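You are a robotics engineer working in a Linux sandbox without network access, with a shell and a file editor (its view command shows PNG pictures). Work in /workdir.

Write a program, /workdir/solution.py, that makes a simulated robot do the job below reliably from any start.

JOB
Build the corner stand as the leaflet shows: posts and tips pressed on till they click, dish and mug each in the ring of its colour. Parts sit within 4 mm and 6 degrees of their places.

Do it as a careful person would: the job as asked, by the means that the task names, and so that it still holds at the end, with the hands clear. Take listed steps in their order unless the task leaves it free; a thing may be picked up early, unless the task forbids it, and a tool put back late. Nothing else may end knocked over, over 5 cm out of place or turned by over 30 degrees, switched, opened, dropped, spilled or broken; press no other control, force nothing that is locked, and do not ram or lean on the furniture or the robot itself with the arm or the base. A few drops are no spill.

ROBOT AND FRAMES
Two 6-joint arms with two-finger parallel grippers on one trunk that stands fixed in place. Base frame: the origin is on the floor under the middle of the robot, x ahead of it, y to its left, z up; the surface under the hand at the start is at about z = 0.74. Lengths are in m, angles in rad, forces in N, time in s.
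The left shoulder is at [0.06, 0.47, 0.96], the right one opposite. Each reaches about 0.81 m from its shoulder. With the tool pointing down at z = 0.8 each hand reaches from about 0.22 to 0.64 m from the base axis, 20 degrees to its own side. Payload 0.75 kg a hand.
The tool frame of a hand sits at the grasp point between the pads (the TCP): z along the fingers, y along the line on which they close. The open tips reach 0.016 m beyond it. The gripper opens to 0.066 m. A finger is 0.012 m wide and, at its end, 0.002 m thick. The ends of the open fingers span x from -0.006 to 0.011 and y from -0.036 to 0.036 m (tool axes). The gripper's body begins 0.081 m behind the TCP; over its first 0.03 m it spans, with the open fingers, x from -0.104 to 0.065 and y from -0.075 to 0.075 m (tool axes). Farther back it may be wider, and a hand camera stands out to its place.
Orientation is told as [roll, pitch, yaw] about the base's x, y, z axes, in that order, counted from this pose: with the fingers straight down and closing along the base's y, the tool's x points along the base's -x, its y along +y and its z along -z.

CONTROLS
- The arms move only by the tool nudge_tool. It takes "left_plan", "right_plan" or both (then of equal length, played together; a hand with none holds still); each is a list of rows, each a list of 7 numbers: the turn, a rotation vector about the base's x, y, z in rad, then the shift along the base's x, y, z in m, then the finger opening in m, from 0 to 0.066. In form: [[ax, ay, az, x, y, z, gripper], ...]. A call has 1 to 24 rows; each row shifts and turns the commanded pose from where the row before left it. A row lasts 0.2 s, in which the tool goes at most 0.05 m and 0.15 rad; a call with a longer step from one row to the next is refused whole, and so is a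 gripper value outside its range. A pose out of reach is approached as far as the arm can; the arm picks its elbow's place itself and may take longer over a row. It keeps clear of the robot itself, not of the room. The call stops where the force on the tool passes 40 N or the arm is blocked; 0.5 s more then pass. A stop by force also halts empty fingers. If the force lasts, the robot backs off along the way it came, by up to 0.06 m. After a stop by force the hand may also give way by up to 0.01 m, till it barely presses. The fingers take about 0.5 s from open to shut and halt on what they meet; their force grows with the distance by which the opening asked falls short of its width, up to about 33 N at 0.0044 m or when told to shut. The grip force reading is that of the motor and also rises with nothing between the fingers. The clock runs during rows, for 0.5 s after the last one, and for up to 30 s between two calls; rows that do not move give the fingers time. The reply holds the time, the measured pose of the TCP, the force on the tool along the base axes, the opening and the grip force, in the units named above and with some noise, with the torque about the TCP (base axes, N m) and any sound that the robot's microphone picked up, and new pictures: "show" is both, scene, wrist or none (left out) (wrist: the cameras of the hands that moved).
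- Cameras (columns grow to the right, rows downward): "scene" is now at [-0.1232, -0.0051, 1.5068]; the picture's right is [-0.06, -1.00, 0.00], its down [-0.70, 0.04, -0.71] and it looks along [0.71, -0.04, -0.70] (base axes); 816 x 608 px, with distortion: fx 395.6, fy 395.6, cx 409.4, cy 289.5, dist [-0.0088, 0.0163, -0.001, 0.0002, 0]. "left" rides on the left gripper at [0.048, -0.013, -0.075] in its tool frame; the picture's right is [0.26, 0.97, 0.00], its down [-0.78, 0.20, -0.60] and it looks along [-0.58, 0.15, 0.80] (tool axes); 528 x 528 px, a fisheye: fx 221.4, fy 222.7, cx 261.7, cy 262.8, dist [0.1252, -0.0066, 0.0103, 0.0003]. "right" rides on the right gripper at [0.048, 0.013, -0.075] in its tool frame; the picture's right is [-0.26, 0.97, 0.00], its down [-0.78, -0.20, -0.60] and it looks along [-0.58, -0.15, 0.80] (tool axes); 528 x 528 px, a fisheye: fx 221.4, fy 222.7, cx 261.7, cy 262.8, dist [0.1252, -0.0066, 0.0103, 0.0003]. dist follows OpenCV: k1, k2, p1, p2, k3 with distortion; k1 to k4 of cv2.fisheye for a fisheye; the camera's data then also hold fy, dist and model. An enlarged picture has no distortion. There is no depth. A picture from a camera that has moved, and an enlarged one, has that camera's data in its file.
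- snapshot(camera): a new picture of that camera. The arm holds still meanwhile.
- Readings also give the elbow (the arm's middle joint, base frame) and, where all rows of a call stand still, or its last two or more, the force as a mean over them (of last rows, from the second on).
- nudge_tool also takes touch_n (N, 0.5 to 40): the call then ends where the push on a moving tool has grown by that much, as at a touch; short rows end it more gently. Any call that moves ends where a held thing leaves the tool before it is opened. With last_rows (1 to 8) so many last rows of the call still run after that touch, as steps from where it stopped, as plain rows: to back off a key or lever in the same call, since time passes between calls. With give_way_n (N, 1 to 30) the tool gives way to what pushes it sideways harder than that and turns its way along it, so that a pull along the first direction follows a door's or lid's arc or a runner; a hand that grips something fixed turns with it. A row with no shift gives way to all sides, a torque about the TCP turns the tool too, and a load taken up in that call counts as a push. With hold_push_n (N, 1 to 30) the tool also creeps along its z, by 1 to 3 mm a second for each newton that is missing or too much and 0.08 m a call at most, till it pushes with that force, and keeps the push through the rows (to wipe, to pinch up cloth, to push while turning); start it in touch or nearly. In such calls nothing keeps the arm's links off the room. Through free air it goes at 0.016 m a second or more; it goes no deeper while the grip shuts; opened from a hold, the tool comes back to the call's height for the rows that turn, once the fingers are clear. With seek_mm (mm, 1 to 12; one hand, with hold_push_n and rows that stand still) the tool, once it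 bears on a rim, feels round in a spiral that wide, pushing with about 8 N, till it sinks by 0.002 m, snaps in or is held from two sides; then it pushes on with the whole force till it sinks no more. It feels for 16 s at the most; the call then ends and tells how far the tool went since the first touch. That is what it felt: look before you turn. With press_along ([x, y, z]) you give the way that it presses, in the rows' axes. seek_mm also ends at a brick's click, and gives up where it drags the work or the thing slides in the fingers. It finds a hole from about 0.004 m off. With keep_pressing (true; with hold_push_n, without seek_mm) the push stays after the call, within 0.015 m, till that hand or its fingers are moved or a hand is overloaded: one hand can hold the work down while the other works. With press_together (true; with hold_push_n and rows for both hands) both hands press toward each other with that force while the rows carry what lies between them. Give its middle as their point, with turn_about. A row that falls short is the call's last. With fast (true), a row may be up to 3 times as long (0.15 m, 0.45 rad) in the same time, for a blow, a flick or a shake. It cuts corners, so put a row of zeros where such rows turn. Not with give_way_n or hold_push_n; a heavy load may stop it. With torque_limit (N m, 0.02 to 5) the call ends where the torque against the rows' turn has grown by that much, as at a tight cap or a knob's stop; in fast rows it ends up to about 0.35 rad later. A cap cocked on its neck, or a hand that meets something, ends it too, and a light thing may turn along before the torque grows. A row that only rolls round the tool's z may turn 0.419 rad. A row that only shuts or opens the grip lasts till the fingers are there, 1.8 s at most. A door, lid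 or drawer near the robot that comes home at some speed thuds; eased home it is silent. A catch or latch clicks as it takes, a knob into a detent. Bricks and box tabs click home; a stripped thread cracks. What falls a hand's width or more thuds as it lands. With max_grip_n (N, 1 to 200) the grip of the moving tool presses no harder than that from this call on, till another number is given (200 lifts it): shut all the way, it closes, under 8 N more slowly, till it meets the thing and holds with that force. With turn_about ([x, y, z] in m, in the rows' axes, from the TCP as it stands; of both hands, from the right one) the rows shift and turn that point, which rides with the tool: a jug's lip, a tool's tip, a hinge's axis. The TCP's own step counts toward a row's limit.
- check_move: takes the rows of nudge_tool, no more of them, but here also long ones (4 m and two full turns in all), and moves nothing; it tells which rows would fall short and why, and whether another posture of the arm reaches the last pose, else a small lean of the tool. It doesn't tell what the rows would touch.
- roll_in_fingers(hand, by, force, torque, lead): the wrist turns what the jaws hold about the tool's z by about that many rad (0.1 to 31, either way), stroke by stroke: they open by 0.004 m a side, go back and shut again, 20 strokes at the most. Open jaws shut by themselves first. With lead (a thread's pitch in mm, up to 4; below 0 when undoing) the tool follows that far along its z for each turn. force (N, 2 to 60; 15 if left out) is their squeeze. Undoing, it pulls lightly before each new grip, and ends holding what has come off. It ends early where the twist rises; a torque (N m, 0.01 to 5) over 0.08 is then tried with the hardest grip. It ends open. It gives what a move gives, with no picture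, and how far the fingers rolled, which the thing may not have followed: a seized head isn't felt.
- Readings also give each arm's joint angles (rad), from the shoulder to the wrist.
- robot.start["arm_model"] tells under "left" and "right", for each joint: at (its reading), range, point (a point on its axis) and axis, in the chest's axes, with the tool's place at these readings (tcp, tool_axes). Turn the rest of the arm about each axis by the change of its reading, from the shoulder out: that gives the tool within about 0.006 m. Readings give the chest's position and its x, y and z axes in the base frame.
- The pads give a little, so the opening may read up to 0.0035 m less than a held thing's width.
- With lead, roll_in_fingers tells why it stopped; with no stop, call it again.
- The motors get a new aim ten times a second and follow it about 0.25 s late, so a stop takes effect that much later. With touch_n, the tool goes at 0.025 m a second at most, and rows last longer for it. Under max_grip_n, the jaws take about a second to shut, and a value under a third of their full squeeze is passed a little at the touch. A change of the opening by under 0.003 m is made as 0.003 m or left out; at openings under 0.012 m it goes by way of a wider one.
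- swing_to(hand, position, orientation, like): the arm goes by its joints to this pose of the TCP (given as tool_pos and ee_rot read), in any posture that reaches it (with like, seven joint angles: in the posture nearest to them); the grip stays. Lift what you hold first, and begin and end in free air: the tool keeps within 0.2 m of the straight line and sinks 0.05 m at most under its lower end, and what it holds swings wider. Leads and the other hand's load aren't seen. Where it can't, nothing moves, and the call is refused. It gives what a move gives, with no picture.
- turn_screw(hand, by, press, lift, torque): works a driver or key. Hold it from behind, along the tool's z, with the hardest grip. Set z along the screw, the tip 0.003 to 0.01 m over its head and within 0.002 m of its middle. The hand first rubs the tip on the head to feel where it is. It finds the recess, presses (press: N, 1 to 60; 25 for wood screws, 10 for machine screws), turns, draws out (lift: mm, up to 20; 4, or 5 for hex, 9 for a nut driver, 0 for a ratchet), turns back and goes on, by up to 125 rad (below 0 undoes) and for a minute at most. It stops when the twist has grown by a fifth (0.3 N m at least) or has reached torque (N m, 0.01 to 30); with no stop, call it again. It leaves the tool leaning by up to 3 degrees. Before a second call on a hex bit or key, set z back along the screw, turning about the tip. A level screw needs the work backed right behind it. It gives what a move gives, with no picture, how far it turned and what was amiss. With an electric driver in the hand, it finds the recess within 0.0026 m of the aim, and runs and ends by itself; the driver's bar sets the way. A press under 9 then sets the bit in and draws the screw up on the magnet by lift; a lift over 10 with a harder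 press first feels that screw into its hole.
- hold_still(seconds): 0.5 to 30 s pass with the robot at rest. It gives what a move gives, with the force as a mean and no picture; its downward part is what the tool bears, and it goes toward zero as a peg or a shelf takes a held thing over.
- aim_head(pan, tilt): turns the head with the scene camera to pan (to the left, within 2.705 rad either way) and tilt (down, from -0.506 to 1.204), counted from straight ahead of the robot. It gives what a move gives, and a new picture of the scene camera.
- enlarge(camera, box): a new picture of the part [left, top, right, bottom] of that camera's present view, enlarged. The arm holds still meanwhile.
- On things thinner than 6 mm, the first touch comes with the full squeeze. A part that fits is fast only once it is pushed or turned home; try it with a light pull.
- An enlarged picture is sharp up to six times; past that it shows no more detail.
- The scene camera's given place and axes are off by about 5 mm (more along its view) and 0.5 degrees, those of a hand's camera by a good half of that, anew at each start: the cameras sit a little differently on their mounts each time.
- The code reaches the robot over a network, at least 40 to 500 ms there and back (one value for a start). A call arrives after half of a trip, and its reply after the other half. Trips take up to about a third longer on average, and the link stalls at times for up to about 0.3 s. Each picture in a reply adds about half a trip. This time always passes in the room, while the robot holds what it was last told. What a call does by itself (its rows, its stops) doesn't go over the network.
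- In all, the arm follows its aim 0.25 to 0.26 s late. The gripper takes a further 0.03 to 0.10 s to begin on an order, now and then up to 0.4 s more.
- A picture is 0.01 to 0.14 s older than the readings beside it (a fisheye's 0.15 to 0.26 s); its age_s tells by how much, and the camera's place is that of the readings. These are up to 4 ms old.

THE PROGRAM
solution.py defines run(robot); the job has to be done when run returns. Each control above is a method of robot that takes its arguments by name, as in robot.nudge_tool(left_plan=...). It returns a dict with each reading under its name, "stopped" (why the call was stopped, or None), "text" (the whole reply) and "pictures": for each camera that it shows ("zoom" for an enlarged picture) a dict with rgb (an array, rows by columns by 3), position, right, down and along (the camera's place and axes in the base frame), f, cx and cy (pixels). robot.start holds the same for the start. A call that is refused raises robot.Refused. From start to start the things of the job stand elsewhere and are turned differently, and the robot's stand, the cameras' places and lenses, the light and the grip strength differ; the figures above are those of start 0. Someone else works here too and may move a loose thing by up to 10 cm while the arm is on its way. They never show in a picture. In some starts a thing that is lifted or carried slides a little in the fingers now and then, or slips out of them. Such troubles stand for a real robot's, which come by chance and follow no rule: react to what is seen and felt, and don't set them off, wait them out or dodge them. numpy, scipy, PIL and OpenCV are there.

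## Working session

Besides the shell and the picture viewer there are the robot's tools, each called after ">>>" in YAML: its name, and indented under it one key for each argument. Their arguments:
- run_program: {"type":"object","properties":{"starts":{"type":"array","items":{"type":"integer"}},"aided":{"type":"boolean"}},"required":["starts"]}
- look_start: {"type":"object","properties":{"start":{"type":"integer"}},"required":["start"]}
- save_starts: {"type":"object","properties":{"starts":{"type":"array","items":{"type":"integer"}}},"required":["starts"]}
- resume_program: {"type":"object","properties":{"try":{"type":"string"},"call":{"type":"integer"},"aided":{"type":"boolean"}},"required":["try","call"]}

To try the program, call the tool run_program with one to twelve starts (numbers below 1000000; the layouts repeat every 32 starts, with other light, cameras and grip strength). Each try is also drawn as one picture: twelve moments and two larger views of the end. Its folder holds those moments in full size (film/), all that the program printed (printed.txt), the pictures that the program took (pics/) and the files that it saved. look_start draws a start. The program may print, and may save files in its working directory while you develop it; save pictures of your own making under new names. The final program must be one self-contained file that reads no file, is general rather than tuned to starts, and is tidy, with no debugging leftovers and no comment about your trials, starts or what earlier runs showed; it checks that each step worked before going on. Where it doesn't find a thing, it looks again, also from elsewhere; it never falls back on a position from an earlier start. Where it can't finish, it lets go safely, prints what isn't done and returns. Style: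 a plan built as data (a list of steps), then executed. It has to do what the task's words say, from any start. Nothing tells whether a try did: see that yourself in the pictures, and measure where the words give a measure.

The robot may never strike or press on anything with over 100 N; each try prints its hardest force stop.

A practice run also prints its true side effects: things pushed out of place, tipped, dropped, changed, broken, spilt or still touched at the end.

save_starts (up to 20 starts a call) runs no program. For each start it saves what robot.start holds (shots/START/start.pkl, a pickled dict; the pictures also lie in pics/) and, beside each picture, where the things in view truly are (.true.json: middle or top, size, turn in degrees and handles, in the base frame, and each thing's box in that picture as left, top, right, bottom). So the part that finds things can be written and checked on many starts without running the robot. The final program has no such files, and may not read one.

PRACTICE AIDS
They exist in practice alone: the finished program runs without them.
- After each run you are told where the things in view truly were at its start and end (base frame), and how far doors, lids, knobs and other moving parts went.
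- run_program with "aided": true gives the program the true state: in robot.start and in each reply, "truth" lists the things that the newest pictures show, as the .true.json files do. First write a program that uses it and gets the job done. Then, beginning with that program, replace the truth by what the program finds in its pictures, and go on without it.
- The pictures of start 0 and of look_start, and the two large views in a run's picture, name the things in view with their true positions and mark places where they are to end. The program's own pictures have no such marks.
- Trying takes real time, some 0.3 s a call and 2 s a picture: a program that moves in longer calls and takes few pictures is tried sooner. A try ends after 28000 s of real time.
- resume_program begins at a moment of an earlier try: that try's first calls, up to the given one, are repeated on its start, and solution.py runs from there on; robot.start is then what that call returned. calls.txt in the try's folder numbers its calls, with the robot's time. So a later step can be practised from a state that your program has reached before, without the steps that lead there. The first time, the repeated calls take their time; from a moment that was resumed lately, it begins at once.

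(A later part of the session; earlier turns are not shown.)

View /workdir/runs/004_start0/film.png

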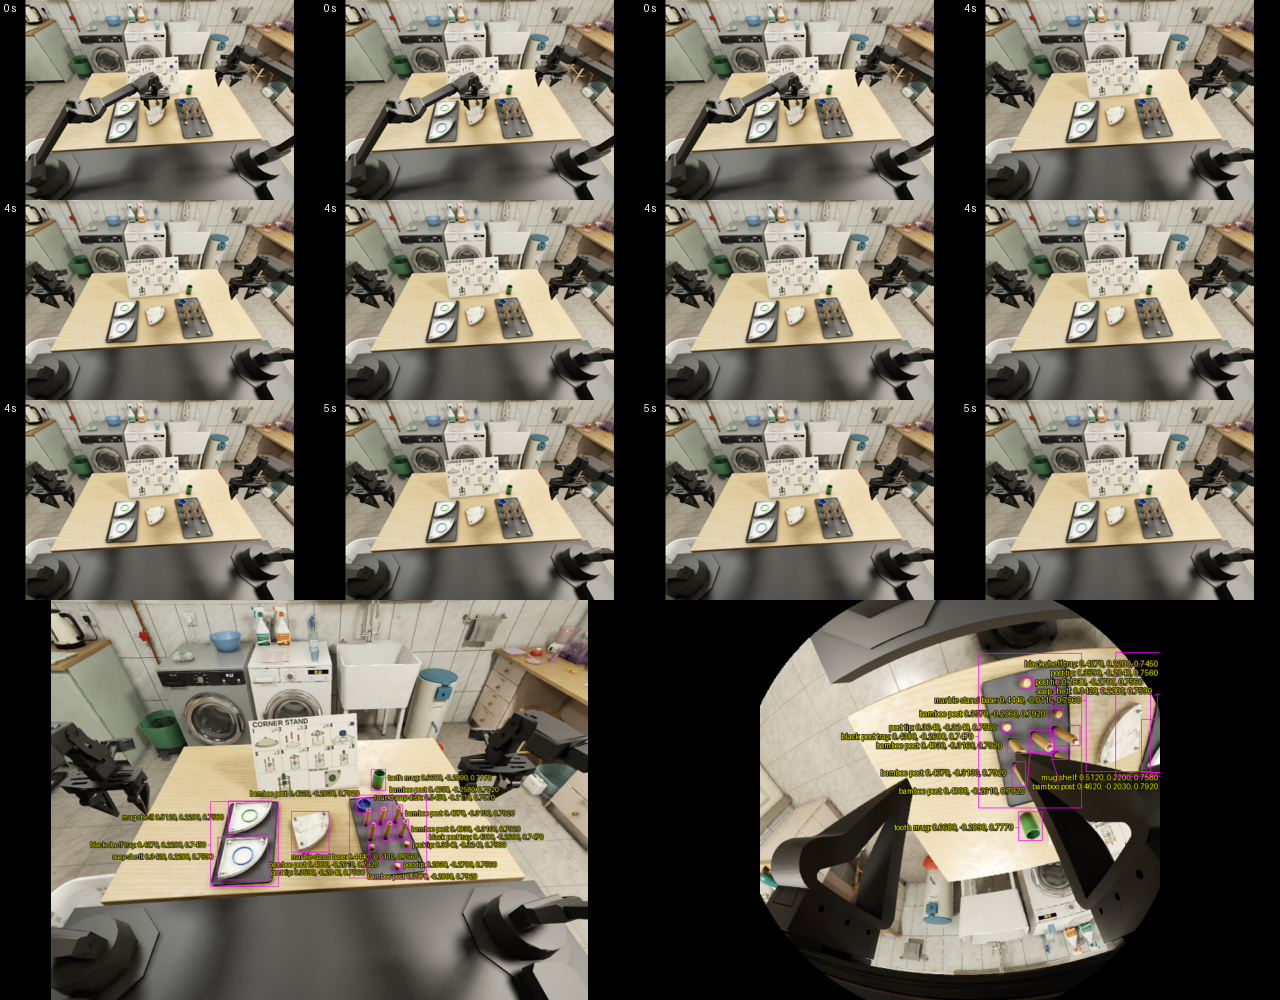

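View /workdir/runs/004_start0/pics/004_zoom.png

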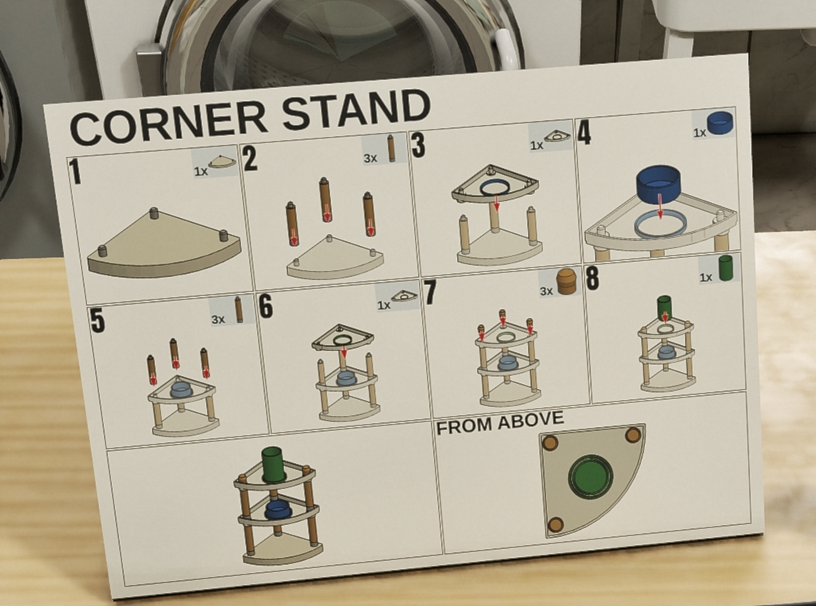

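View /workdir/runs/004_start0/pics/009_zoom.png

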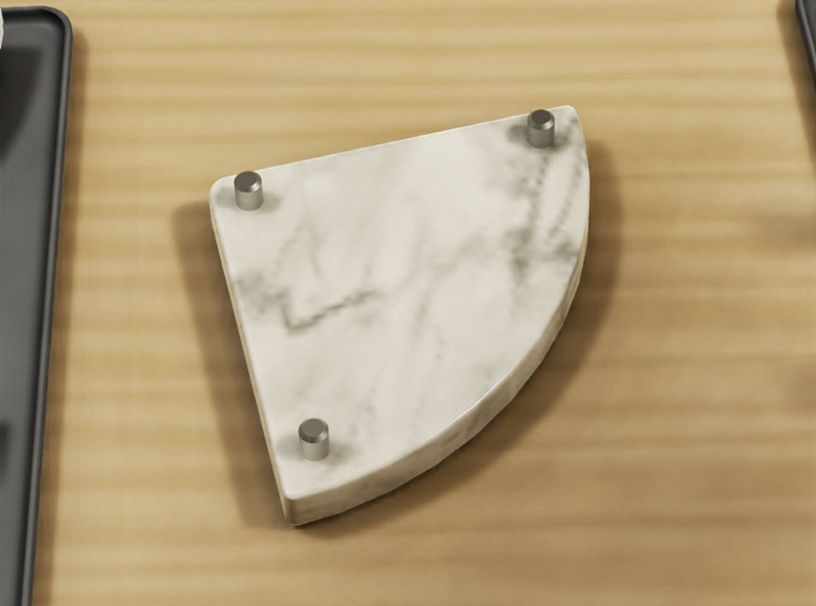

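View /workdir/runs/004_start0/pics/010_zoom.png

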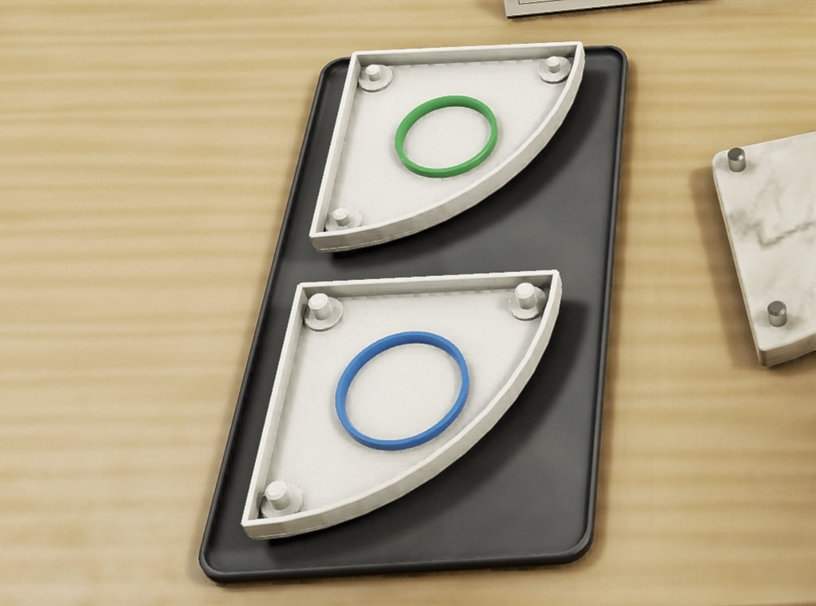

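View /workdir/runs/004_start0/pics/011_zoom.png

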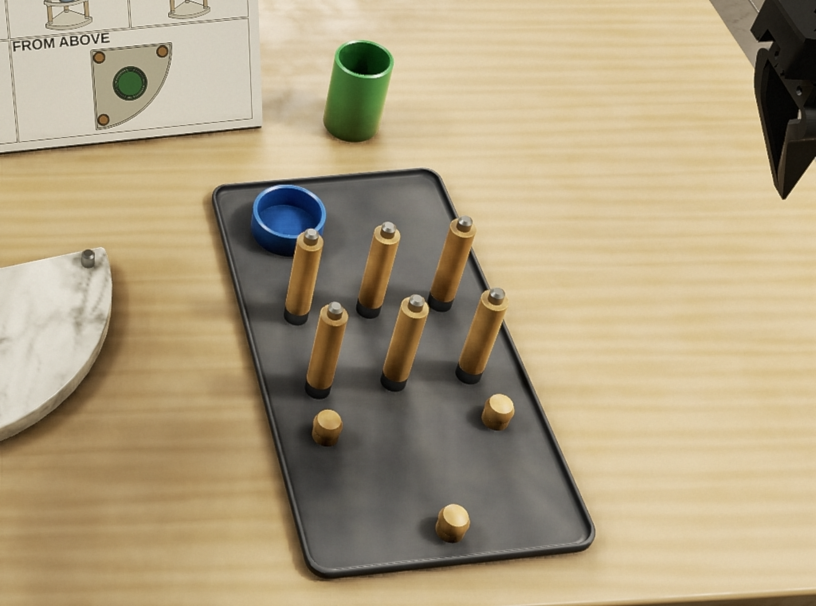

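```bash
cd /workdir; python3 -c "
from PIL import Image
ims=[Image.open(f'runs/004_start0/pics/00{i}_zoom.png') for i in (5,6,7,8)]
W=Image.new('RGB',(1632,1212))
for k,im in enumerate(ims): W.paste(im,((k%2)*816,(k//2)*606))
W.save('pics/leaflet.png')
for a in (0,16):
    W=Image.new('RGB',(4*480,4*300))
    for k in range(16):
        W.paste(Image.open(f'shots/{a+k}/pics/000_scene.png').crop((168,160,648,460)),((k%4)*480,(k//4)*300))
    W.save(f'pics/layouts{a}.png')
"
python3 - <<'EOF'
import json,glob
for s in range(32):
    th={}
    seen=set(); out=[]
    for c in ('scene','left','right'):
        for t in json.load(open(f'/workdir/shots/{s}/pics/000_{c}.true.json'))['things']:
            k=(t['name'],tuple(t['centre']))
            if k not in seen: seen.add(k); out.append(t)
    def f(n): return [ (t['centre'][0],t['centre'][1],t['yaw'], t['foot_top_z'][0]) for t in out if t['name']==n]
    print(s,'base',f('marble stand base'),'soap',f('soap shelf'),'mugsh',f('mug shelf'),'ptray',f('black post tray'),'dish',f('round soap dish'),'mug',f('tooth mug'),'tips',[x[:2]+x[3:] for x in f('post tip')],len(f('bamboo post')), set(t['name'] for t in out)-{'marble stand base','soap shelf','mug shelf','black post tray','round soap dish','tooth mug','post tip','bamboo post','black shelf tray'})
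EOF
```

```text
0 base [(0.444, -0.011, -78.0, 0.74)] soap [(0.342, 0.22, -90.0, 0.745)] mugsh [(0.512, 0.22, -90.0, 0.745)] ptray [(0.43, -0.26, -87.0, 0.74)] dish [(0.545, -0.211, -87.0, 0.745)] mug [(0.668, -0.289, -143.0, 0.74)] tips [(0.283, -0.27, 0.745), (0.359, -0.204, 0.745), (0.364, -0.324, 0.745)] 6 set()
1 base [(0.416, 0.098, -92.0, 0.74)] soap [(0.346, 0.3, -90.0, 0.745)] mugsh [(0.516, 0.301, -90.0, 0.745)] ptray [(0.438, -0.179, -92.0, 0.74)] dish [(0.644, -0.24, -125.0, 0.74)] mug [(0.54, -0.179, -33.0, 0.745)] tips [(0.39, -0.049, 0.74), (0.296, -0.057, 0.74), (0.364, -0.196, 0.745)] 6 set()
2 base [(0.45, -0.008, -94.0, 0.74)] soap [(0.341, 0.199, -89.0, 0.745)] mugsh [(0.511, 0.202, -89.0, 0.745)] ptray [(0.425, -0.277, -93.0, 0.74)] dish [(0.545, -0.271, -134.0, 0.745)] mug [(0.66, -0.342, -160.0, 0.74)] tips [(0.395, -0.154, 0.737), (0.569, -0.139, 0.74), (0.288, -0.327, 0.745)] 6 set()
3 base [(0.416, 0.199, -76.0, 0.74)] soap [(0.367, 0.415, -87.0, 0.745)] mugsh [(0.536, 0.424, -87.0, 0.745)] ptray [(0.445, -0.06, -90.0, 0.74)] dish [(0.563, -0.017, -90.0, 0.745)] mug [(0.7, -0.077, 25.0, 0.74)] tips [(0.359, -0.096, 0.745), (0.477, 0.05, 0.74), (0.288, -0.031, 0.745)] 6 set()
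4 base [(0.448, 0.189, -88.0, 0.74)] soap [(0.366, 0.397, -90.0, 0.745)] mugsh [(0.536, 0.398, -90.0, 0.745)] ptray [(0.445, -0.06, -90.0, 0.74)] dish [(0.563, -0.017, -90.0, 0.745)] mug [(0.563, -0.103, -90.0, 0.745)] tips [(0.3, 0.054, 0.74), (0.482, 0.062, 0.74), (0.319, 0.004, 0.745)] 6 set()
5 base [(0.426, 0.139, -85.0, 0.74)] soap [(0.366, 0.357, -88.0, 0.745)] mugsh [(0.536, 0.364, -88.0, 0.745)] ptray [(0.445, -0.11, -90.0, 0.74)] dish [(0.563, -0.067, -90.0, 0.745)] mug [(0.531, -0.144, 175.0, 0.745)] tips [(0.483, 0.015, 0.74), (0.3, 0.012, 0.74), (0.426, 0.01, 0.74)] 6 set()
6 base [(0.442, 0.18, -117.0, 0.74)] soap [(0.34, 0.409, -89.0, 0.745)] mugsh [(0.51, 0.412, -89.0, 0.745)] ptray [(0.447, -0.059, -90.0, 0.74)] dish [(0.583, -0.021, -46.0, 0.745)] mug [(0.528, -0.103, 1.0, 0.745)] tips [(0.371, -0.017, 0.745), (0.356, -0.137, 0.745), (0.379, -0.074, 0.745)] 6 set()
7 base [(0.429, 0.021, -101.0, 0.74)] soap [(0.352, 0.262, -89.0, 0.745)] mugsh [(0.522, 0.264, -89.0, 0.745)] ptray [(0.435, -0.223, -89.0, 0.74)] dish [(0.542, -0.238, -76.0, 0.745)] mug [(0.719, -0.26, -93.0, 0.74)] tips [(0.364, -0.18, 0.745), (0.326, -0.088, 0.74), (0.299, -0.242, 0.745)] 6 set()
8 base [(0.417, 0.054, -96.0, 0.74)] soap [(0.364, 0.27, -93.0, 0.745)] mugsh [(0.534, 0.26, -93.0, 0.745)] ptray [(0.445, -0.21, -90.0, 0.74)] dish [(0.563, -0.167, -90.0, 0.745)] mug [(0.676, -0.285, -78.0, 0.74)] tips [(0.408, -0.091, 0.74), (0.288, -0.154, 0.745), (0.348, -0.145, 0.745)] 6 set()
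9 base [(0.44, 0.098, -98.0, 0.74)] soap [(0.368, 0.302, -87.0, 0.745)] mugsh [(0.538, 0.31, -87.0, 0.745)] ptray [(0.445, -0.16, -90.0, 0.74)] dish [(0.583, -0.146, 178.0, 0.745)] mug [(0.675, -0.214, -96.0, 0.74)] tips [(0.489, -0.035, 0.74), (0.289, -0.077, 0.745), (0.294, -0.214, 0.745)] 6 set()
10 base [(0.432, 0.065, -92.0, 0.74)] soap [(0.36, 0.32, -90.0, 0.745)] mugsh [(0.53, 0.32, -90.0, 0.745)] ptray [(0.444, -0.166, -90.0, 0.74)] dish [(0.562, -0.122, -90.0, 0.745)] mug [(0.587, -0.23, 78.0, 0.745)] tips [(0.426, -0.045, 0.74), (0.322, -0.175, 0.745), (0.378, -0.167, 0.745)] 6 set()
11 base [(0.458, 0.042, -76.0, 0.74)] soap [(0.416, 0.256, -92.0, 0.745)] mugsh [(0.586, 0.251, -92.0, 0.745)] ptray [(0.495, -0.21, -90.0, 0.74)] dish [(0.585, -0.163, -102.0, 0.745)] mug [(0.613, -0.253, -90.0, 0.745)] tips [(0.444, -0.087, 0.74), (0.346, -0.185, 0.745), (0.626, -0.086, 0.74)] 6 set()
12 base [(0.456, 0.087, -77.0, 0.74)] soap [(0.365, 0.309, -94.0, 0.745)] mugsh [(0.535, 0.298, -94.0, 0.745)] ptray [(0.433, -0.175, -88.0, 0.74)] dish [(0.694, -0.228, -152.0, 0.74)] mug [(0.539, -0.228, -66.0, 0.745)] tips [(0.311, -0.101, 0.745), (0.507, -0.164, 0.745), (0.423, -0.046, 0.74)] 6 set()
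13 base [(0.456, 0.044, -116.0, 0.74)] soap [(0.365, 0.254, -87.0, 0.745)] mugsh [(0.535, 0.262, -87.0, 0.745)] ptray [(0.445, -0.21, -90.0, 0.74)] dish [(0.563, -0.167, -90.0, 0.745)] mug [(0.563, -0.253, -90.0, 0.745)] tips [(0.377, -0.164, 0.745), (0.31, -0.278, 0.745), (0.42, -0.093, 0.74)] 6 set()
14 base [(0.457, 0.048, -96.0, 0.74)] soap [(0.34, 0.24, -86.0, 0.745)] mugsh [(0.51, 0.251, -86.0, 0.745)] ptray [(0.445, -0.21, -90.0, 0.74)] dish [(0.563, -0.167, -90.0, 0.745)] mug [(0.557, -0.278, 93.0, 0.745)] tips [(0.3, -0.244, 0.745), (0.428, -0.106, 0.74), (0.57, -0.089, 0.74)] 6 set()
15 base [(0.51, 0.015, -68.0, 0.74)] soap [(0.401, 0.252, -92.0, 0.745)] mugsh [(0.571, 0.247, -92.0, 0.745)] ptray [(0.495, -0.21, -90.0, 0.74)] dish [(0.613, -0.167, -90.0, 0.745)] mug [(0.596, -0.256, -15.0, 0.745)] tips [(0.337, -0.177, 0.745), (0.369, -0.094, 0.74), (0.412, -0.274, 0.745)] 6 set()
16 base [(0.501, 0.076, -99.0, 0.74)] soap [(0.408, 0.317, -91.0, 0.745)] mugsh [(0.578, 0.314, -91.0, 0.745)] ptray [(0.495, -0.16, -90.0, 0.74)] dish [(0.613, -0.117, -90.0, 0.745)] mug [(0.731, -0.213, 59.0, 0.74)] tips [(0.403, -0.081, 0.745), (0.58, -0.038, 0.74), (0.373, -0.155, 0.745)] 6 set()
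17 base [(0.487, 0.084, -112.0, 0.74)] soap [(0.398, 0.297, -85.0, 0.745)] mugsh [(0.567, 0.313, -85.0, 0.745)] ptray [(0.486, -0.166, -88.0, 0.74)] dish [(0.603, -0.119, -88.0, 0.745)] mug [(0.605, -0.205, -88.0, 0.745)] tips [(0.38, -0.035, 0.74), (0.332, -0.197, 0.745), (0.492, -0.041, 0.74)] 6 set()
18 base [(0.499, -0.002, -89.0, 0.74)] soap [(0.415, 0.221, -90.0, 0.745)] mugsh [(0.585, 0.219, -90.0, 0.745)] ptray [(0.495, -0.26, -90.0, 0.74)] dish [(0.613, -0.217, -90.0, 0.745)] mug [(0.613, -0.323, 22.0, 0.745)] tips [(0.499, -0.142, 0.74), (0.435, -0.14, 0.74), (0.428, -0.201, 0.745)] 6 set()
19 base [(0.46, 0.183, -88.0, 0.74)] soap [(0.357, 0.404, -89.0, 0.745)] mugsh [(0.527, 0.407, -89.0, 0.745)] ptray [(0.438, -0.071, -93.0, 0.74)] dish [(0.655, -0.138, -99.0, 0.74)] mug [(0.553, -0.12, -93.0, 0.745)] tips [(0.301, -0.009, 0.745), (0.314, -0.14, 0.745), (0.292, -0.098, 0.745)] 6 set()
20 base [(0.504, 0.155, -109.0, 0.74)] soap [(0.406, 0.367, -90.0, 0.745)] mugsh [(0.576, 0.367, -90.0, 0.745)] ptray [(0.484, -0.128, -90.0, 0.74)] dish [(0.614, -0.064, -4.0, 0.745)] mug [(0.707, -0.168, -72.0, 0.74)] tips [(0.443, 0.002, 0.74), (0.355, -0.045, 0.745), (0.363, -0.168, 0.745)] 6 set()
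21 base [(0.456, 0.099, -66.0, 0.74)] soap [(0.346, 0.317, -92.0, 0.745)] mugsh [(0.515, 0.312, -92.0, 0.745)] ptray [(0.445, -0.16, -90.0, 0.74)] dish [(0.563, -0.117, -90.0, 0.745)] mug [(0.545, -0.195, 52.0, 0.745)] tips [(0.294, -0.041, 0.74), (0.308, -0.172, 0.745), (0.289, -0.228, 0.745)] 6 set()
22 base [(0.435, 0.088, -85.0, 0.74)] soap [(0.354, 0.311, -88.0, 0.745)] mugsh [(0.524, 0.318, -88.0, 0.745)] ptray [(0.445, -0.16, -90.0, 0.74)] dish [(0.563, -0.117, -90.0, 0.745)] mug [(0.67, -0.224, 65.0, 0.74)] tips [(0.354, -0.038, 0.74), (0.288, -0.176, 0.745), (0.374, -0.204, 0.745)] 6 set()
23 base [(0.411, 0.08, -95.0, 0.74)] soap [(0.349, 0.305, -92.0, 0.745)] mugsh [(0.519, 0.3, -92.0, 0.745)] ptray [(0.445, -0.16, -90.0, 0.74)] dish [(0.554, -0.126, -135.0, 0.745)] mug [(0.701, -0.174, 25.0, 0.74)] tips [(0.305, -0.202, 0.745), (0.491, -0.042, 0.74), (0.54, -0.039, 0.74)] 6 set()
24 base [(0.486, 0.098, -78.0, 0.74)] soap [(0.396, 0.35, -91.0, 0.745)] mugsh [(0.566, 0.345, -91.0, 0.745)] ptray [(0.488, -0.108, -93.0, 0.74)] dish [(0.608, -0.071, -93.0, 0.745)] mug [(0.618, -0.146, -84.0, 0.745)] tips [(0.339, -0.027, 0.745), (0.332, -0.087, 0.745), (0.42, -0.123, 0.745)] 6 set()
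25 base [(0.413, 0.17, -101.0, 0.74)] soap [(0.354, 0.401, -93.0, 0.745)] mugsh [(0.523, 0.393, -93.0, 0.745)] ptray [(0.445, -0.06, -90.0, 0.74)] dish [(0.563, -0.017, -90.0, 0.745)] mug [(0.578, -0.107, -91.0, 0.745)] tips [(0.288, -0.059, 0.745), (0.35, -0.119, 0.745), (0.431, 0.057, 0.74)] 6 set()
26 base [(0.495, 0.076, -104.0, 0.74)] soap [(0.407, 0.318, -91.0, 0.745)] mugsh [(0.577, 0.313, -91.0, 0.745)] ptray [(0.495, -0.16, -90.0, 0.74)] dish [(0.598, -0.169, -170.0, 0.745)] mug [(0.735, -0.181, 27.0, 0.74)] tips [(0.386, -0.085, 0.745), (0.58, -0.043, 0.74), (0.421, -0.179, 0.745)] 6 set()
27 base [(0.457, 0.12, -79.0, 0.74)] soap [(0.342, 0.357, -91.0, 0.745)] mugsh [(0.512, 0.354, -91.0, 0.745)] ptray [(0.445, -0.11, -90.0, 0.74)] dish [(0.551, -0.062, -16.0, 0.745)] mug [(0.563, -0.153, -90.0, 0.745)] tips [(0.429, 0.007, 0.74), (0.354, -0.121, 0.745), (0.288, -0.11, 0.745)] 6 set()
28 base [(0.439, 0.068, -75.0, 0.74)] soap [(0.367, 0.303, -92.0, 0.745)] mugsh [(0.537, 0.298, -92.0, 0.745)] ptray [(0.445, -0.16, -90.0, 0.74)] dish [(0.71, -0.241, 164.0, 0.74)] mug [(0.537, -0.208, 131.0, 0.745)] tips [(0.382, -0.056, 0.74), (0.311, -0.225, 0.745), (0.307, -0.111, 0.745)] 6 set()
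29 base [(0.421, 0.097, -80.0, 0.74)] soap [(0.347, 0.309, -94.0, 0.745)] mugsh [(0.517, 0.297, -94.0, 0.745)] ptray [(0.445, -0.16, -90.0, 0.74)] dish [(0.563, -0.117, -90.0, 0.745)] mug [(0.552, -0.191, -112.0, 0.745)] tips [(0.377, -0.202, 0.745), (0.287, -0.055, 0.74), (0.483, -0.041, 0.74)] 6 set()
30 base [(0.483, 0.147, -96.0, 0.74)] soap [(0.398, 0.355, -94.0, 0.745)] mugsh [(0.568, 0.344, -94.0, 0.745)] ptray [(0.495, -0.11, -90.0, 0.74)] dish [(0.593, -0.084, -173.0, 0.745)] mug [(0.613, -0.153, -90.0, 0.745)] tips [(0.357, -0.062, 0.745), (0.545, 0.009, 0.74), (0.485, 0.016, 0.737)] 6 set()
31 base [(0.423, 0.069, -113.0, 0.74)] soap [(0.348, 0.308, -89.0, 0.745)] mugsh [(0.518, 0.312, -89.0, 0.745)] ptray [(0.445, -0.16, -90.0, 0.74)] dish [(0.675, -0.224, 143.0, 0.74)] mug [(0.563, -0.203, -90.0, 0.745)] tips [(0.443, -0.036, 0.735), (0.299, -0.132, 0.745), (0.372, -0.118, 0.745)] 6 set()
```

View /workdir/pics/leaflet.png

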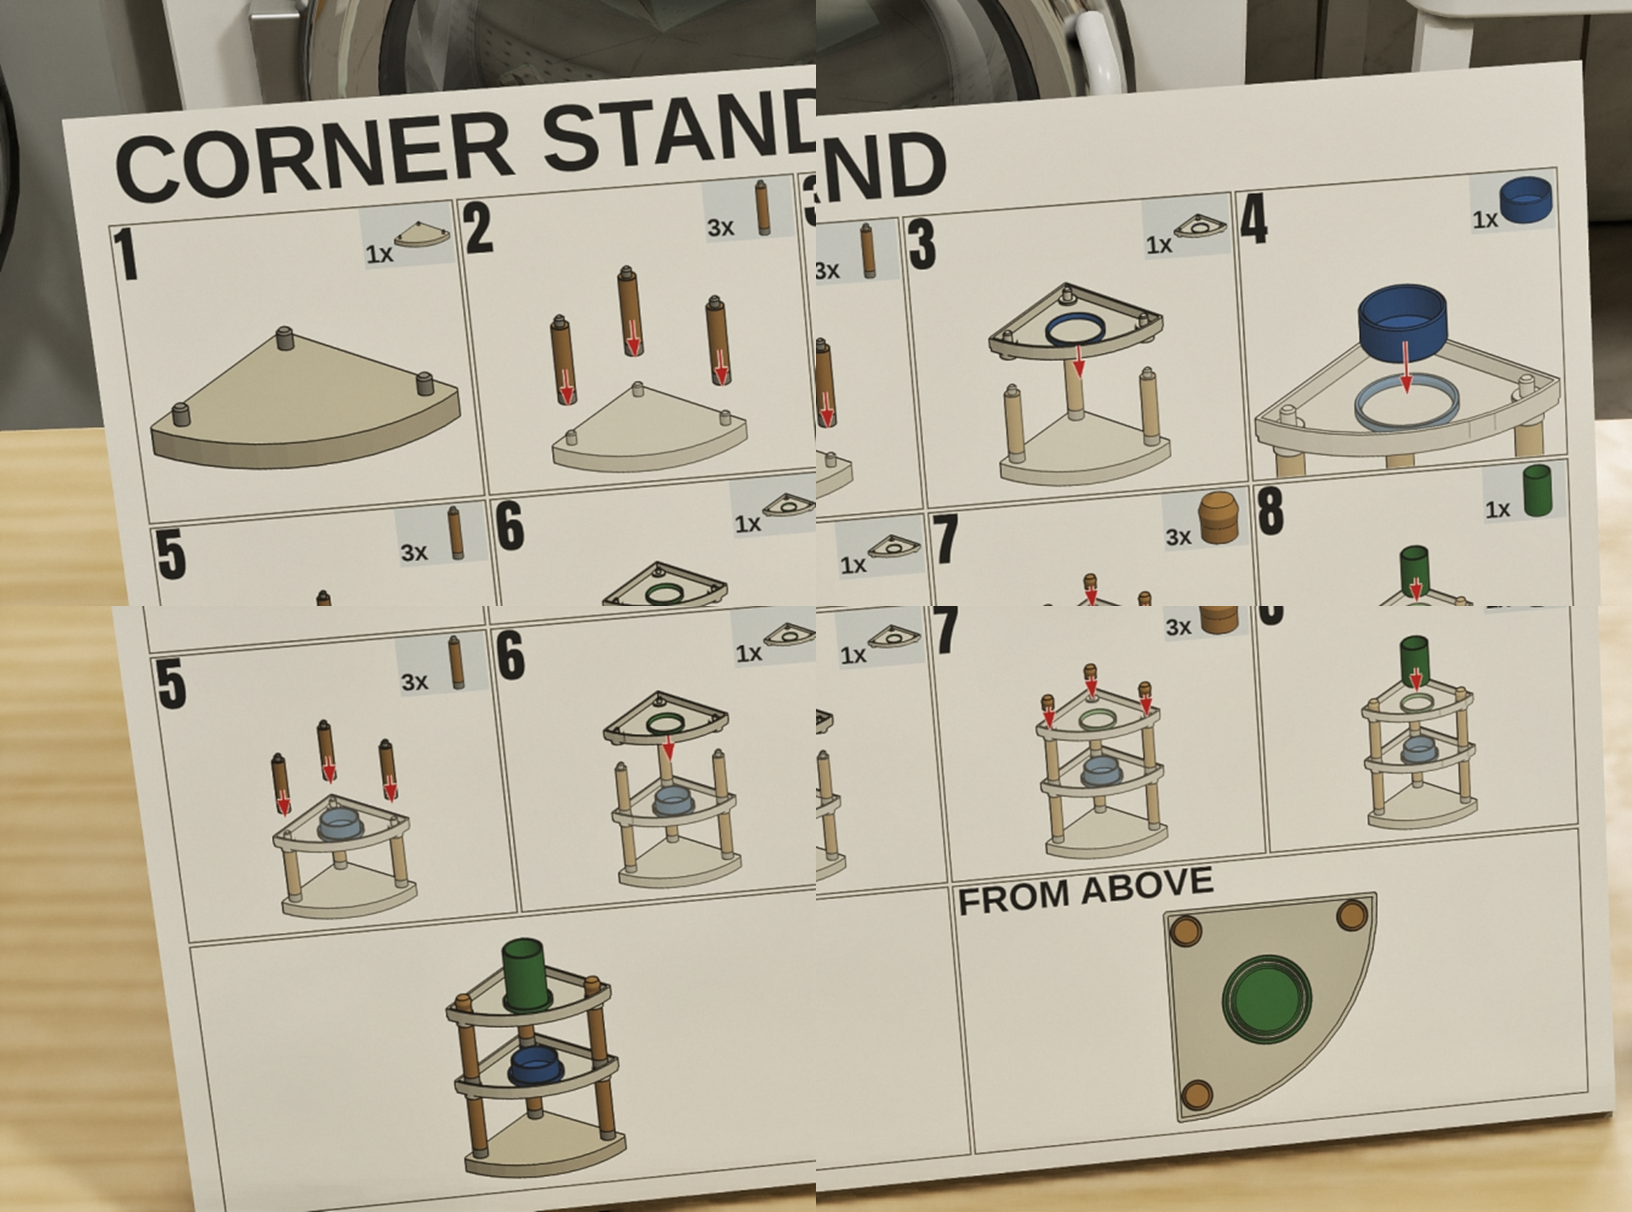

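View /workdir/pics/layouts0.png

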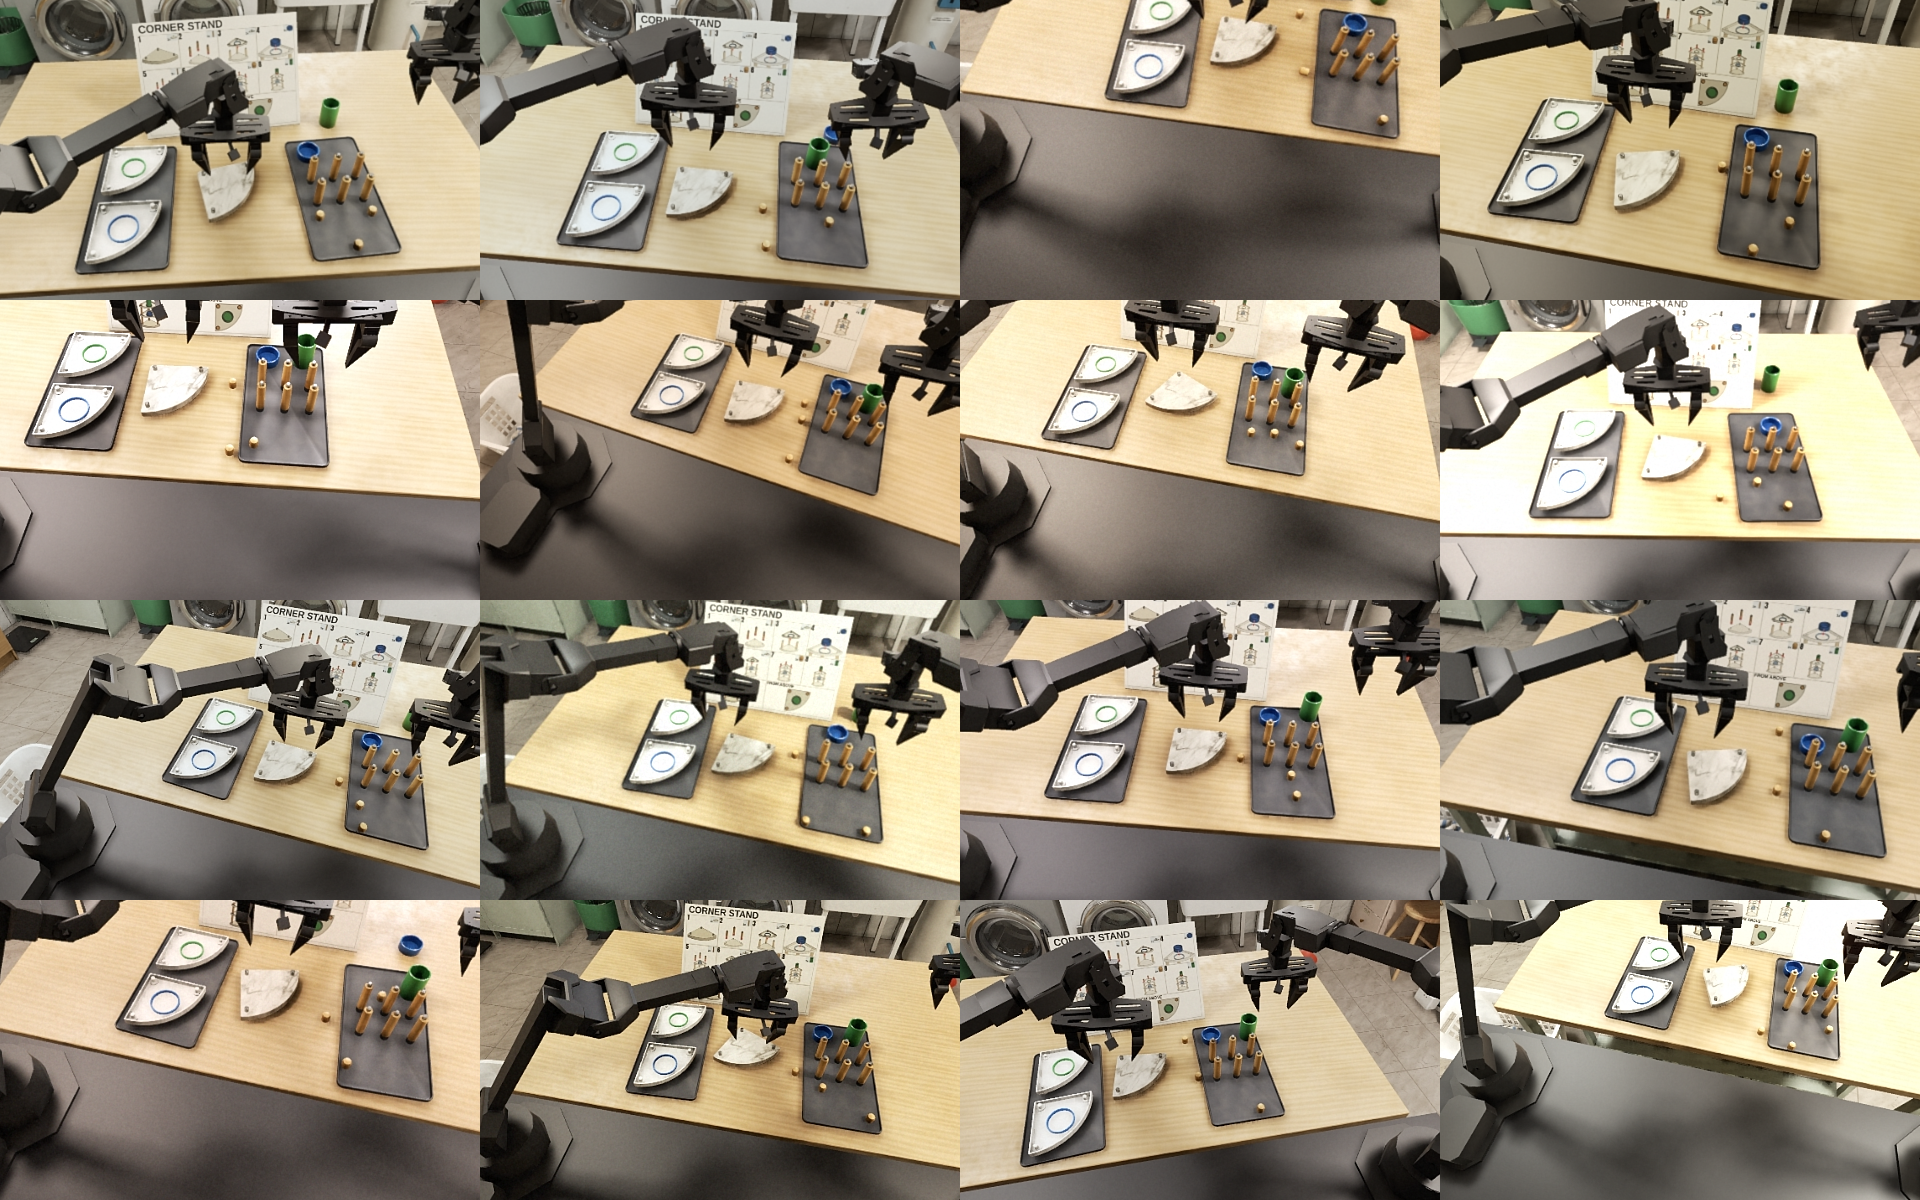

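```bash
cd /workdir; python3 - <<'EOF'
import json,glob,pickle
from PIL import Image
crops=[]
for s in range(32):
    for t in json.load(open(f'/workdir/shots/{s}/pics/000_scene.true.json'))['things']:
        if t['tilt']!=0:
            print(s,t)
            b=t['box']; cx=(b[0]+b[2])//2; cy=(b[1]+b[3])//2
            crops.append(Image.open(f'shots/{s}/pics/000_scene.png').crop((cx-30,cy-30,cx+30,cy+30)).resize((360,360),Image.BICUBIC))
    st=pickle.load(open(f'shots/{s}/start.pkl','rb'))
    p=st['pictures']['scene']
    print(s, st['head pan, tilt'], p['position'], p['f'], st['left_tool_pos'], st['right_tool_pos'], st['pictures']['left']['f'], st['chest position'], st['arm_model']['left']['point'][0])
W=Image.new('RGB',(360*len(crops),360))
for k,c in enumerate(crops): W.paste(c,(360*k,0))
W.save('pics/lying.png')
EOF
```

```text
0 [-0.061, 0.782] [-0.1232 -0.0051  1.5068] 395.6 [0.351, -0.0041, 0.9534] [0.4106, -0.3916, 1.0502] 221.4 [-0.0001, 0.0, 0.9601] [0.06, 0.47, -0.0481]
1 [0.094, 0.791] [-0.1238  0.0078  1.5061] 388.1 [0.3396, 0.096, 1.0183] [0.3585, -0.2124, 0.9955] 221.4 [-0.0001, 0.0001, 0.9601] [0.06, 0.47, -0.048]
2 {'name': 'post tip', 'centre': [0.395, -0.154, 0.749], 'size': [0.02, 0.02, 0.022], 'yaw': -8.0, 'tilt': 87, 'foot_top_z': [0.737, 0.762], 'box': [507, 227, 518, 236]}
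2 [0.15, 1.115] [-0.1441  0.0095  1.482 ] 380.7 [0.2853, 0.0424, 1.0382] [0.3949, -0.3722, 1.0303] 221.4 [-0.0001, 0.0001, 0.9599] [0.06, 0.47, -0.048]
3 [0.201, 0.81] [-0.126   0.0165  1.5046] 437.7 [0.3792, 0.1727, 0.9834] [0.3534, -0.6833, 1.0388] 221.4 [0.0, 0.0002, 0.96] [0.06, 0.47, -0.0481]
4 [0.07, 0.976] [-0.134   0.0051  1.4916] 407.2 [0.3181, 0.1539, 1.0612] [0.2758, -0.0848, 1.0637] 221.4 [0.0, -0.0002, 0.9598] [0.06, 0.47, -0.0481]
5 [0.358, 0.977] [-0.1386  0.0255  1.4913] 341.2 [0.3353, 0.1104, 1.0072] [0.3171, -0.1538, 1.0191] 221.4 [-0.0001, -0.0001, 0.9601] [0.06, 0.47, -0.048]
6 [0.192, 0.972] [-0.135   0.014   1.4918] 355.5 [0.3194, 0.1508, 1.0394] [0.325, -0.1378, 1.0334] 221.4 [-0.0001, -0.0001, 0.96] [0.06, 0.47, -0.048]
7 [0.019, 0.846] [-0.1263  0.0016  1.5015] 362.4 [0.3508, 0.0272, 0.9959] [0.4192, -0.3757, 1.0789] 221.4 [-0.0, 0.0, 0.9599] [0.06, 0.47, -0.048]
8 [0.29, 0.836] [-0.1292  0.0232  1.5023] 335.6 [0.3504, 0.03, 0.9548] [0.3523, -0.2239, 0.9898] 221.4 [-0.0002, 0.0, 0.96] [0.06, 0.47, -0.048]
9 [0.232, 0.831] [-0.1277  0.0188  1.5027] 343.9 [0.3894, 0.1476, 0.9556] [0.377, -0.1769, 0.9922] 221.4 [0.0, 0.0, 0.96] [0.06, 0.47, -0.048]
10 [0.072, 0.869] [-0.1277  0.0057  1.4997] 367.6 [0.349, 0.046, 0.9942] [0.366, -0.2629, 1.0677] 221.4 [0.0001, -0.0001, 0.96] [0.06, 0.47, -0.0481]
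11 [0.192, 0.817] [-0.1263  0.0157  1.5039] 421.8 [0.3428, 0.0824, 1.0182] [0.3608, -0.2558, 1.0752] 221.4 [0.0001, -0.0001, 0.9601] [0.06, 0.47, -0.048]
12 [0.234, 0.983] [-0.1363  0.0168  1.491 ] 406.2 [0.3451, 0.0717, 1.0251] [0.4069, -0.2764, 0.9809] 221.4 [-0.0, 0.0001, 0.9599] [0.06, 0.47, -0.048]
13 [0.187, 0.845] [-0.1277  0.015   1.5016] 332.5 [0.3503, 0.0314, 0.9546] [0.4557, -0.3764, 1.0241] 221.4 [0.0, 0.0, 0.9601] [0.06, 0.47, -0.048]
14 [-0.171, 0.796] [-0.125  -0.0141  1.5056] 340.8 [0.2802, 0.0694, 1.0521] [0.4103, -0.2735, 1.0057] 221.4 [-0.0, 0.0001, 0.96] [0.06, 0.47, -0.0481]
15 [0.229, 1.014] [-0.1375  0.0161  1.4877] 321.8 [0.3427, 0.0839, 1.0264] [0.3478, -0.2314, 1.0341] 221.4 [-0.0001, 0.0001, 0.9601] [0.06, 0.47, -0.048]
16 [-0.126, 1.016] [-0.137  -0.0088  1.4886] 363.0 [0.3373, 0.1028, 0.9911] [0.3201, -0.1486, 1.0381] 221.4 [0.0002, 0.0001, 0.96] [0.06, 0.47, -0.0481]
17 [0.288, 1.063] [-0.1425  0.0191  1.4854] 394.7 [0.348, 0.0554, 1.0037] [0.376, -0.2454, 0.9985] 221.4 [-0.0003, -0.0, 0.96] [0.06, 0.47, -0.048]
18 [0.222, 0.826] [-0.1272  0.018   1.5032] 337.6 [0.2858, 0.0383, 1.0477] [0.4412, -0.3089, 0.9908] 221.4 [-0.0002, -0.0002, 0.96] [0.06, 0.47, -0.048]
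19 [0.367, 1.028] [-0.1419  0.0249  1.4879] 432.0 [0.2755, 0.0851, 1.0652] [0.3657, -0.2013, 1.0278] 221.4 [-0.0, -0.0001, 0.9601] [0.06, 0.47, -0.048]
20 [0.37, 1.052] [-0.1435  0.0247  1.4862] 340.2 [0.3236, 0.1421, 0.9903] [0.3141, -0.1615, 1.0468] 221.4 [0.0001, -0.0, 0.96] [0.06, 0.47, -0.048]
21 [0.215, 0.942] [-0.1335  0.0161  1.4941] 331.7 [0.2793, 0.0735, 1.0615] [0.4771, -0.3224, 0.9796] 221.4 [0.0, 0.0001, 0.9599] [0.06, 0.47, -0.048]
22 [-0.119, 1.038] [-0.1384 -0.0082  1.4871] 356.8 [0.3478, 0.0538, 0.9819] [0.4443, -0.3079, 1.0092] 221.4 [-0.0001, -0.0001, 0.96] [0.06, 0.47, -0.0481]
23 [0.363, 0.798] [-0.1292  0.0295  1.5055] 325.8 [0.3418, 0.0838, 0.9873] [0.3134, -0.1626, 1.0657] 221.4 [0.0001, -0.0, 0.9601] [0.06, 0.47, -0.048]
24 [0.084, 1.021] [-0.137   0.0059  1.4883] 412.3 [0.3296, 0.127, 1.0573] [0.2595, -0.1268, 1.0852] 221.4 [0.0002, 0.0001, 0.96] [0.06, 0.47, -0.0481]
25 [0.213, 0.997] [-0.1368  0.0152  1.4901] 341.4 [0.2622, 0.1218, 1.0703] [0.3371, -0.1017, 1.0282] 221.4 [0.0001, 0.0001, 0.9601] [0.06, 0.47, -0.048]
26 [0.211, 0.82] [-0.1258  0.0174  1.5026] 392.3 [0.3447, 0.0737, 0.98] [0.3125, -0.1639, 1.0697] 221.4 [0.0001, -0.0001, 0.9601] [0.06, 0.47, -0.048]
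27 [0.37, 1.065] [-0.1443  0.0242  1.4853] 357.8 [0.3252, 0.1365, 1.0166] [0.4172, -0.2573, 1.0238] 221.4 [0.0, -0.0, 0.96] [0.06, 0.47, -0.048]
28 [0.016, 0.7] [-1.1940e-01  1.3000e-03  1.5139e+00] 330.7 [0.3499, 0.032, 0.9542] [0.3672, -0.3125, 1.0127] 221.4 [-0.0001, -0.0001, 0.96] [0.06, 0.47, -0.0481]
29 [0.075, 0.81] [-0.1246  0.0061  1.5045] 429.1 [0.3358, 0.1079, 1.0428] [0.3669, -0.1985, 0.9965] 221.4 [-0.0001, -0.0, 0.9599] [0.06, 0.47, -0.048]
30 {'name': 'post tip', 'centre': [0.485, 0.016, 0.749], 'size': [0.02, 0.02, 0.022], 'yaw': 170.0, 'tilt': 87, 'foot_top_z': [0.737, 0.762], 'box': [470, 321, 481, 330]}
30 [0.26, 0.822] [-0.1277  0.0211  1.5035] 433.9 [0.3315, 0.1225, 1.0345] [0.3285, -0.1287, 1.0383] 221.4 [-0.0, 0.0002, 0.96] [0.06, 0.47, -0.048]
31 {'name': 'post tip', 'centre': [0.443, -0.036, 0.749], 'size': [0.02, 0.02, 0.022], 'yaw': -177.0, 'tilt': 87, 'foot_top_z': [0.735, 0.764], 'box': [508, 245, 518, 254]}
31 [0.368, 1.056] [-0.1438  0.0244  1.4859] 351.9 [0.3374, 0.1013, 1.0098] [0.3433, -0.2377, 1.0568] 221.4 [-0.0001, 0.0, 0.9599] [0.06, 0.47, -0.048]
```

View /workdir/pics/lying.png

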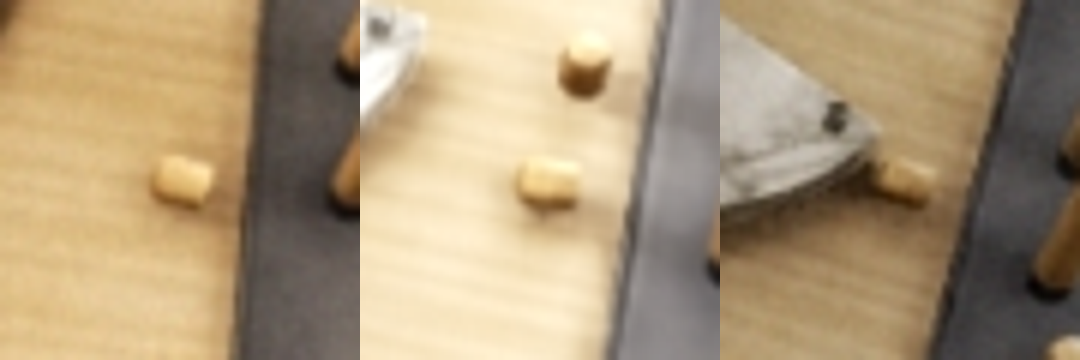

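```bash
cd /workdir
cat > solution.py <<'EOF'
import numpy as np, os, sys, time
def run(robot):
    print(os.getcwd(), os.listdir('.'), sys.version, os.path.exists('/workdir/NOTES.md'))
    s = robot.start
    def show(tag, r, hand="left"):
        print(tag, r["time"], r[hand+"_tool_pos"], r[hand+"_ee_rot"], r[hand+"_ft_force"], r[hand+"_joint angles"], r["stopped"])
    p = np.array(s["left_tool_pos"]); d = np.array([0.40,0.10,0.90]) - p
    r = robot.nudge_tool(left_plan=[[0,0,0,*(d/5),0.066]]*5); show("go", r)
    print(r.keys())
    for i in range(3):
        r = robot.nudge_tool(left_plan=[[0,0,0,0,0,0,0.066]]); show("zero", r)
    for ax in range(3):
        for sg in (1,-1):
            for i in range(8):
                v=[0,0,0]; v[ax]=sg*0.001
                r = robot.nudge_tool(left_plan=[[0,0,0,*v,0.066]]); show(f"ax{ax} {sg}", r)
    for ax in range(3):
        for sg in (1,-1,-1,1):
            v=[0,0,0]; v[ax]=sg*0.02
            r = robot.nudge_tool(left_plan=[[0,0,0,*v,0.066]]); show(f"big ax{ax} {sg}", r)
    r = robot.hold_still(seconds=3); show("hold", r)
    r = robot.nudge_tool(left_plan=[[0,0,0,0,0,0.02,0.018]]*4); show("up", r)
    robot.enlarge(camera="scene", box=[270,180,430,340])
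    r = robot.nudge_tool(left_plan=[[0,0,0.13,0,0,0.0,0.018]]*12); show("turn", r)
    robot.enlarge(camera="scene", box=[270,180,430,340])
    r = robot.check_move(left_plan=[[0,0,0,0.3,-0.3,0.0,0.018]]); print(r)
EOF
```

```text
(no output)
```

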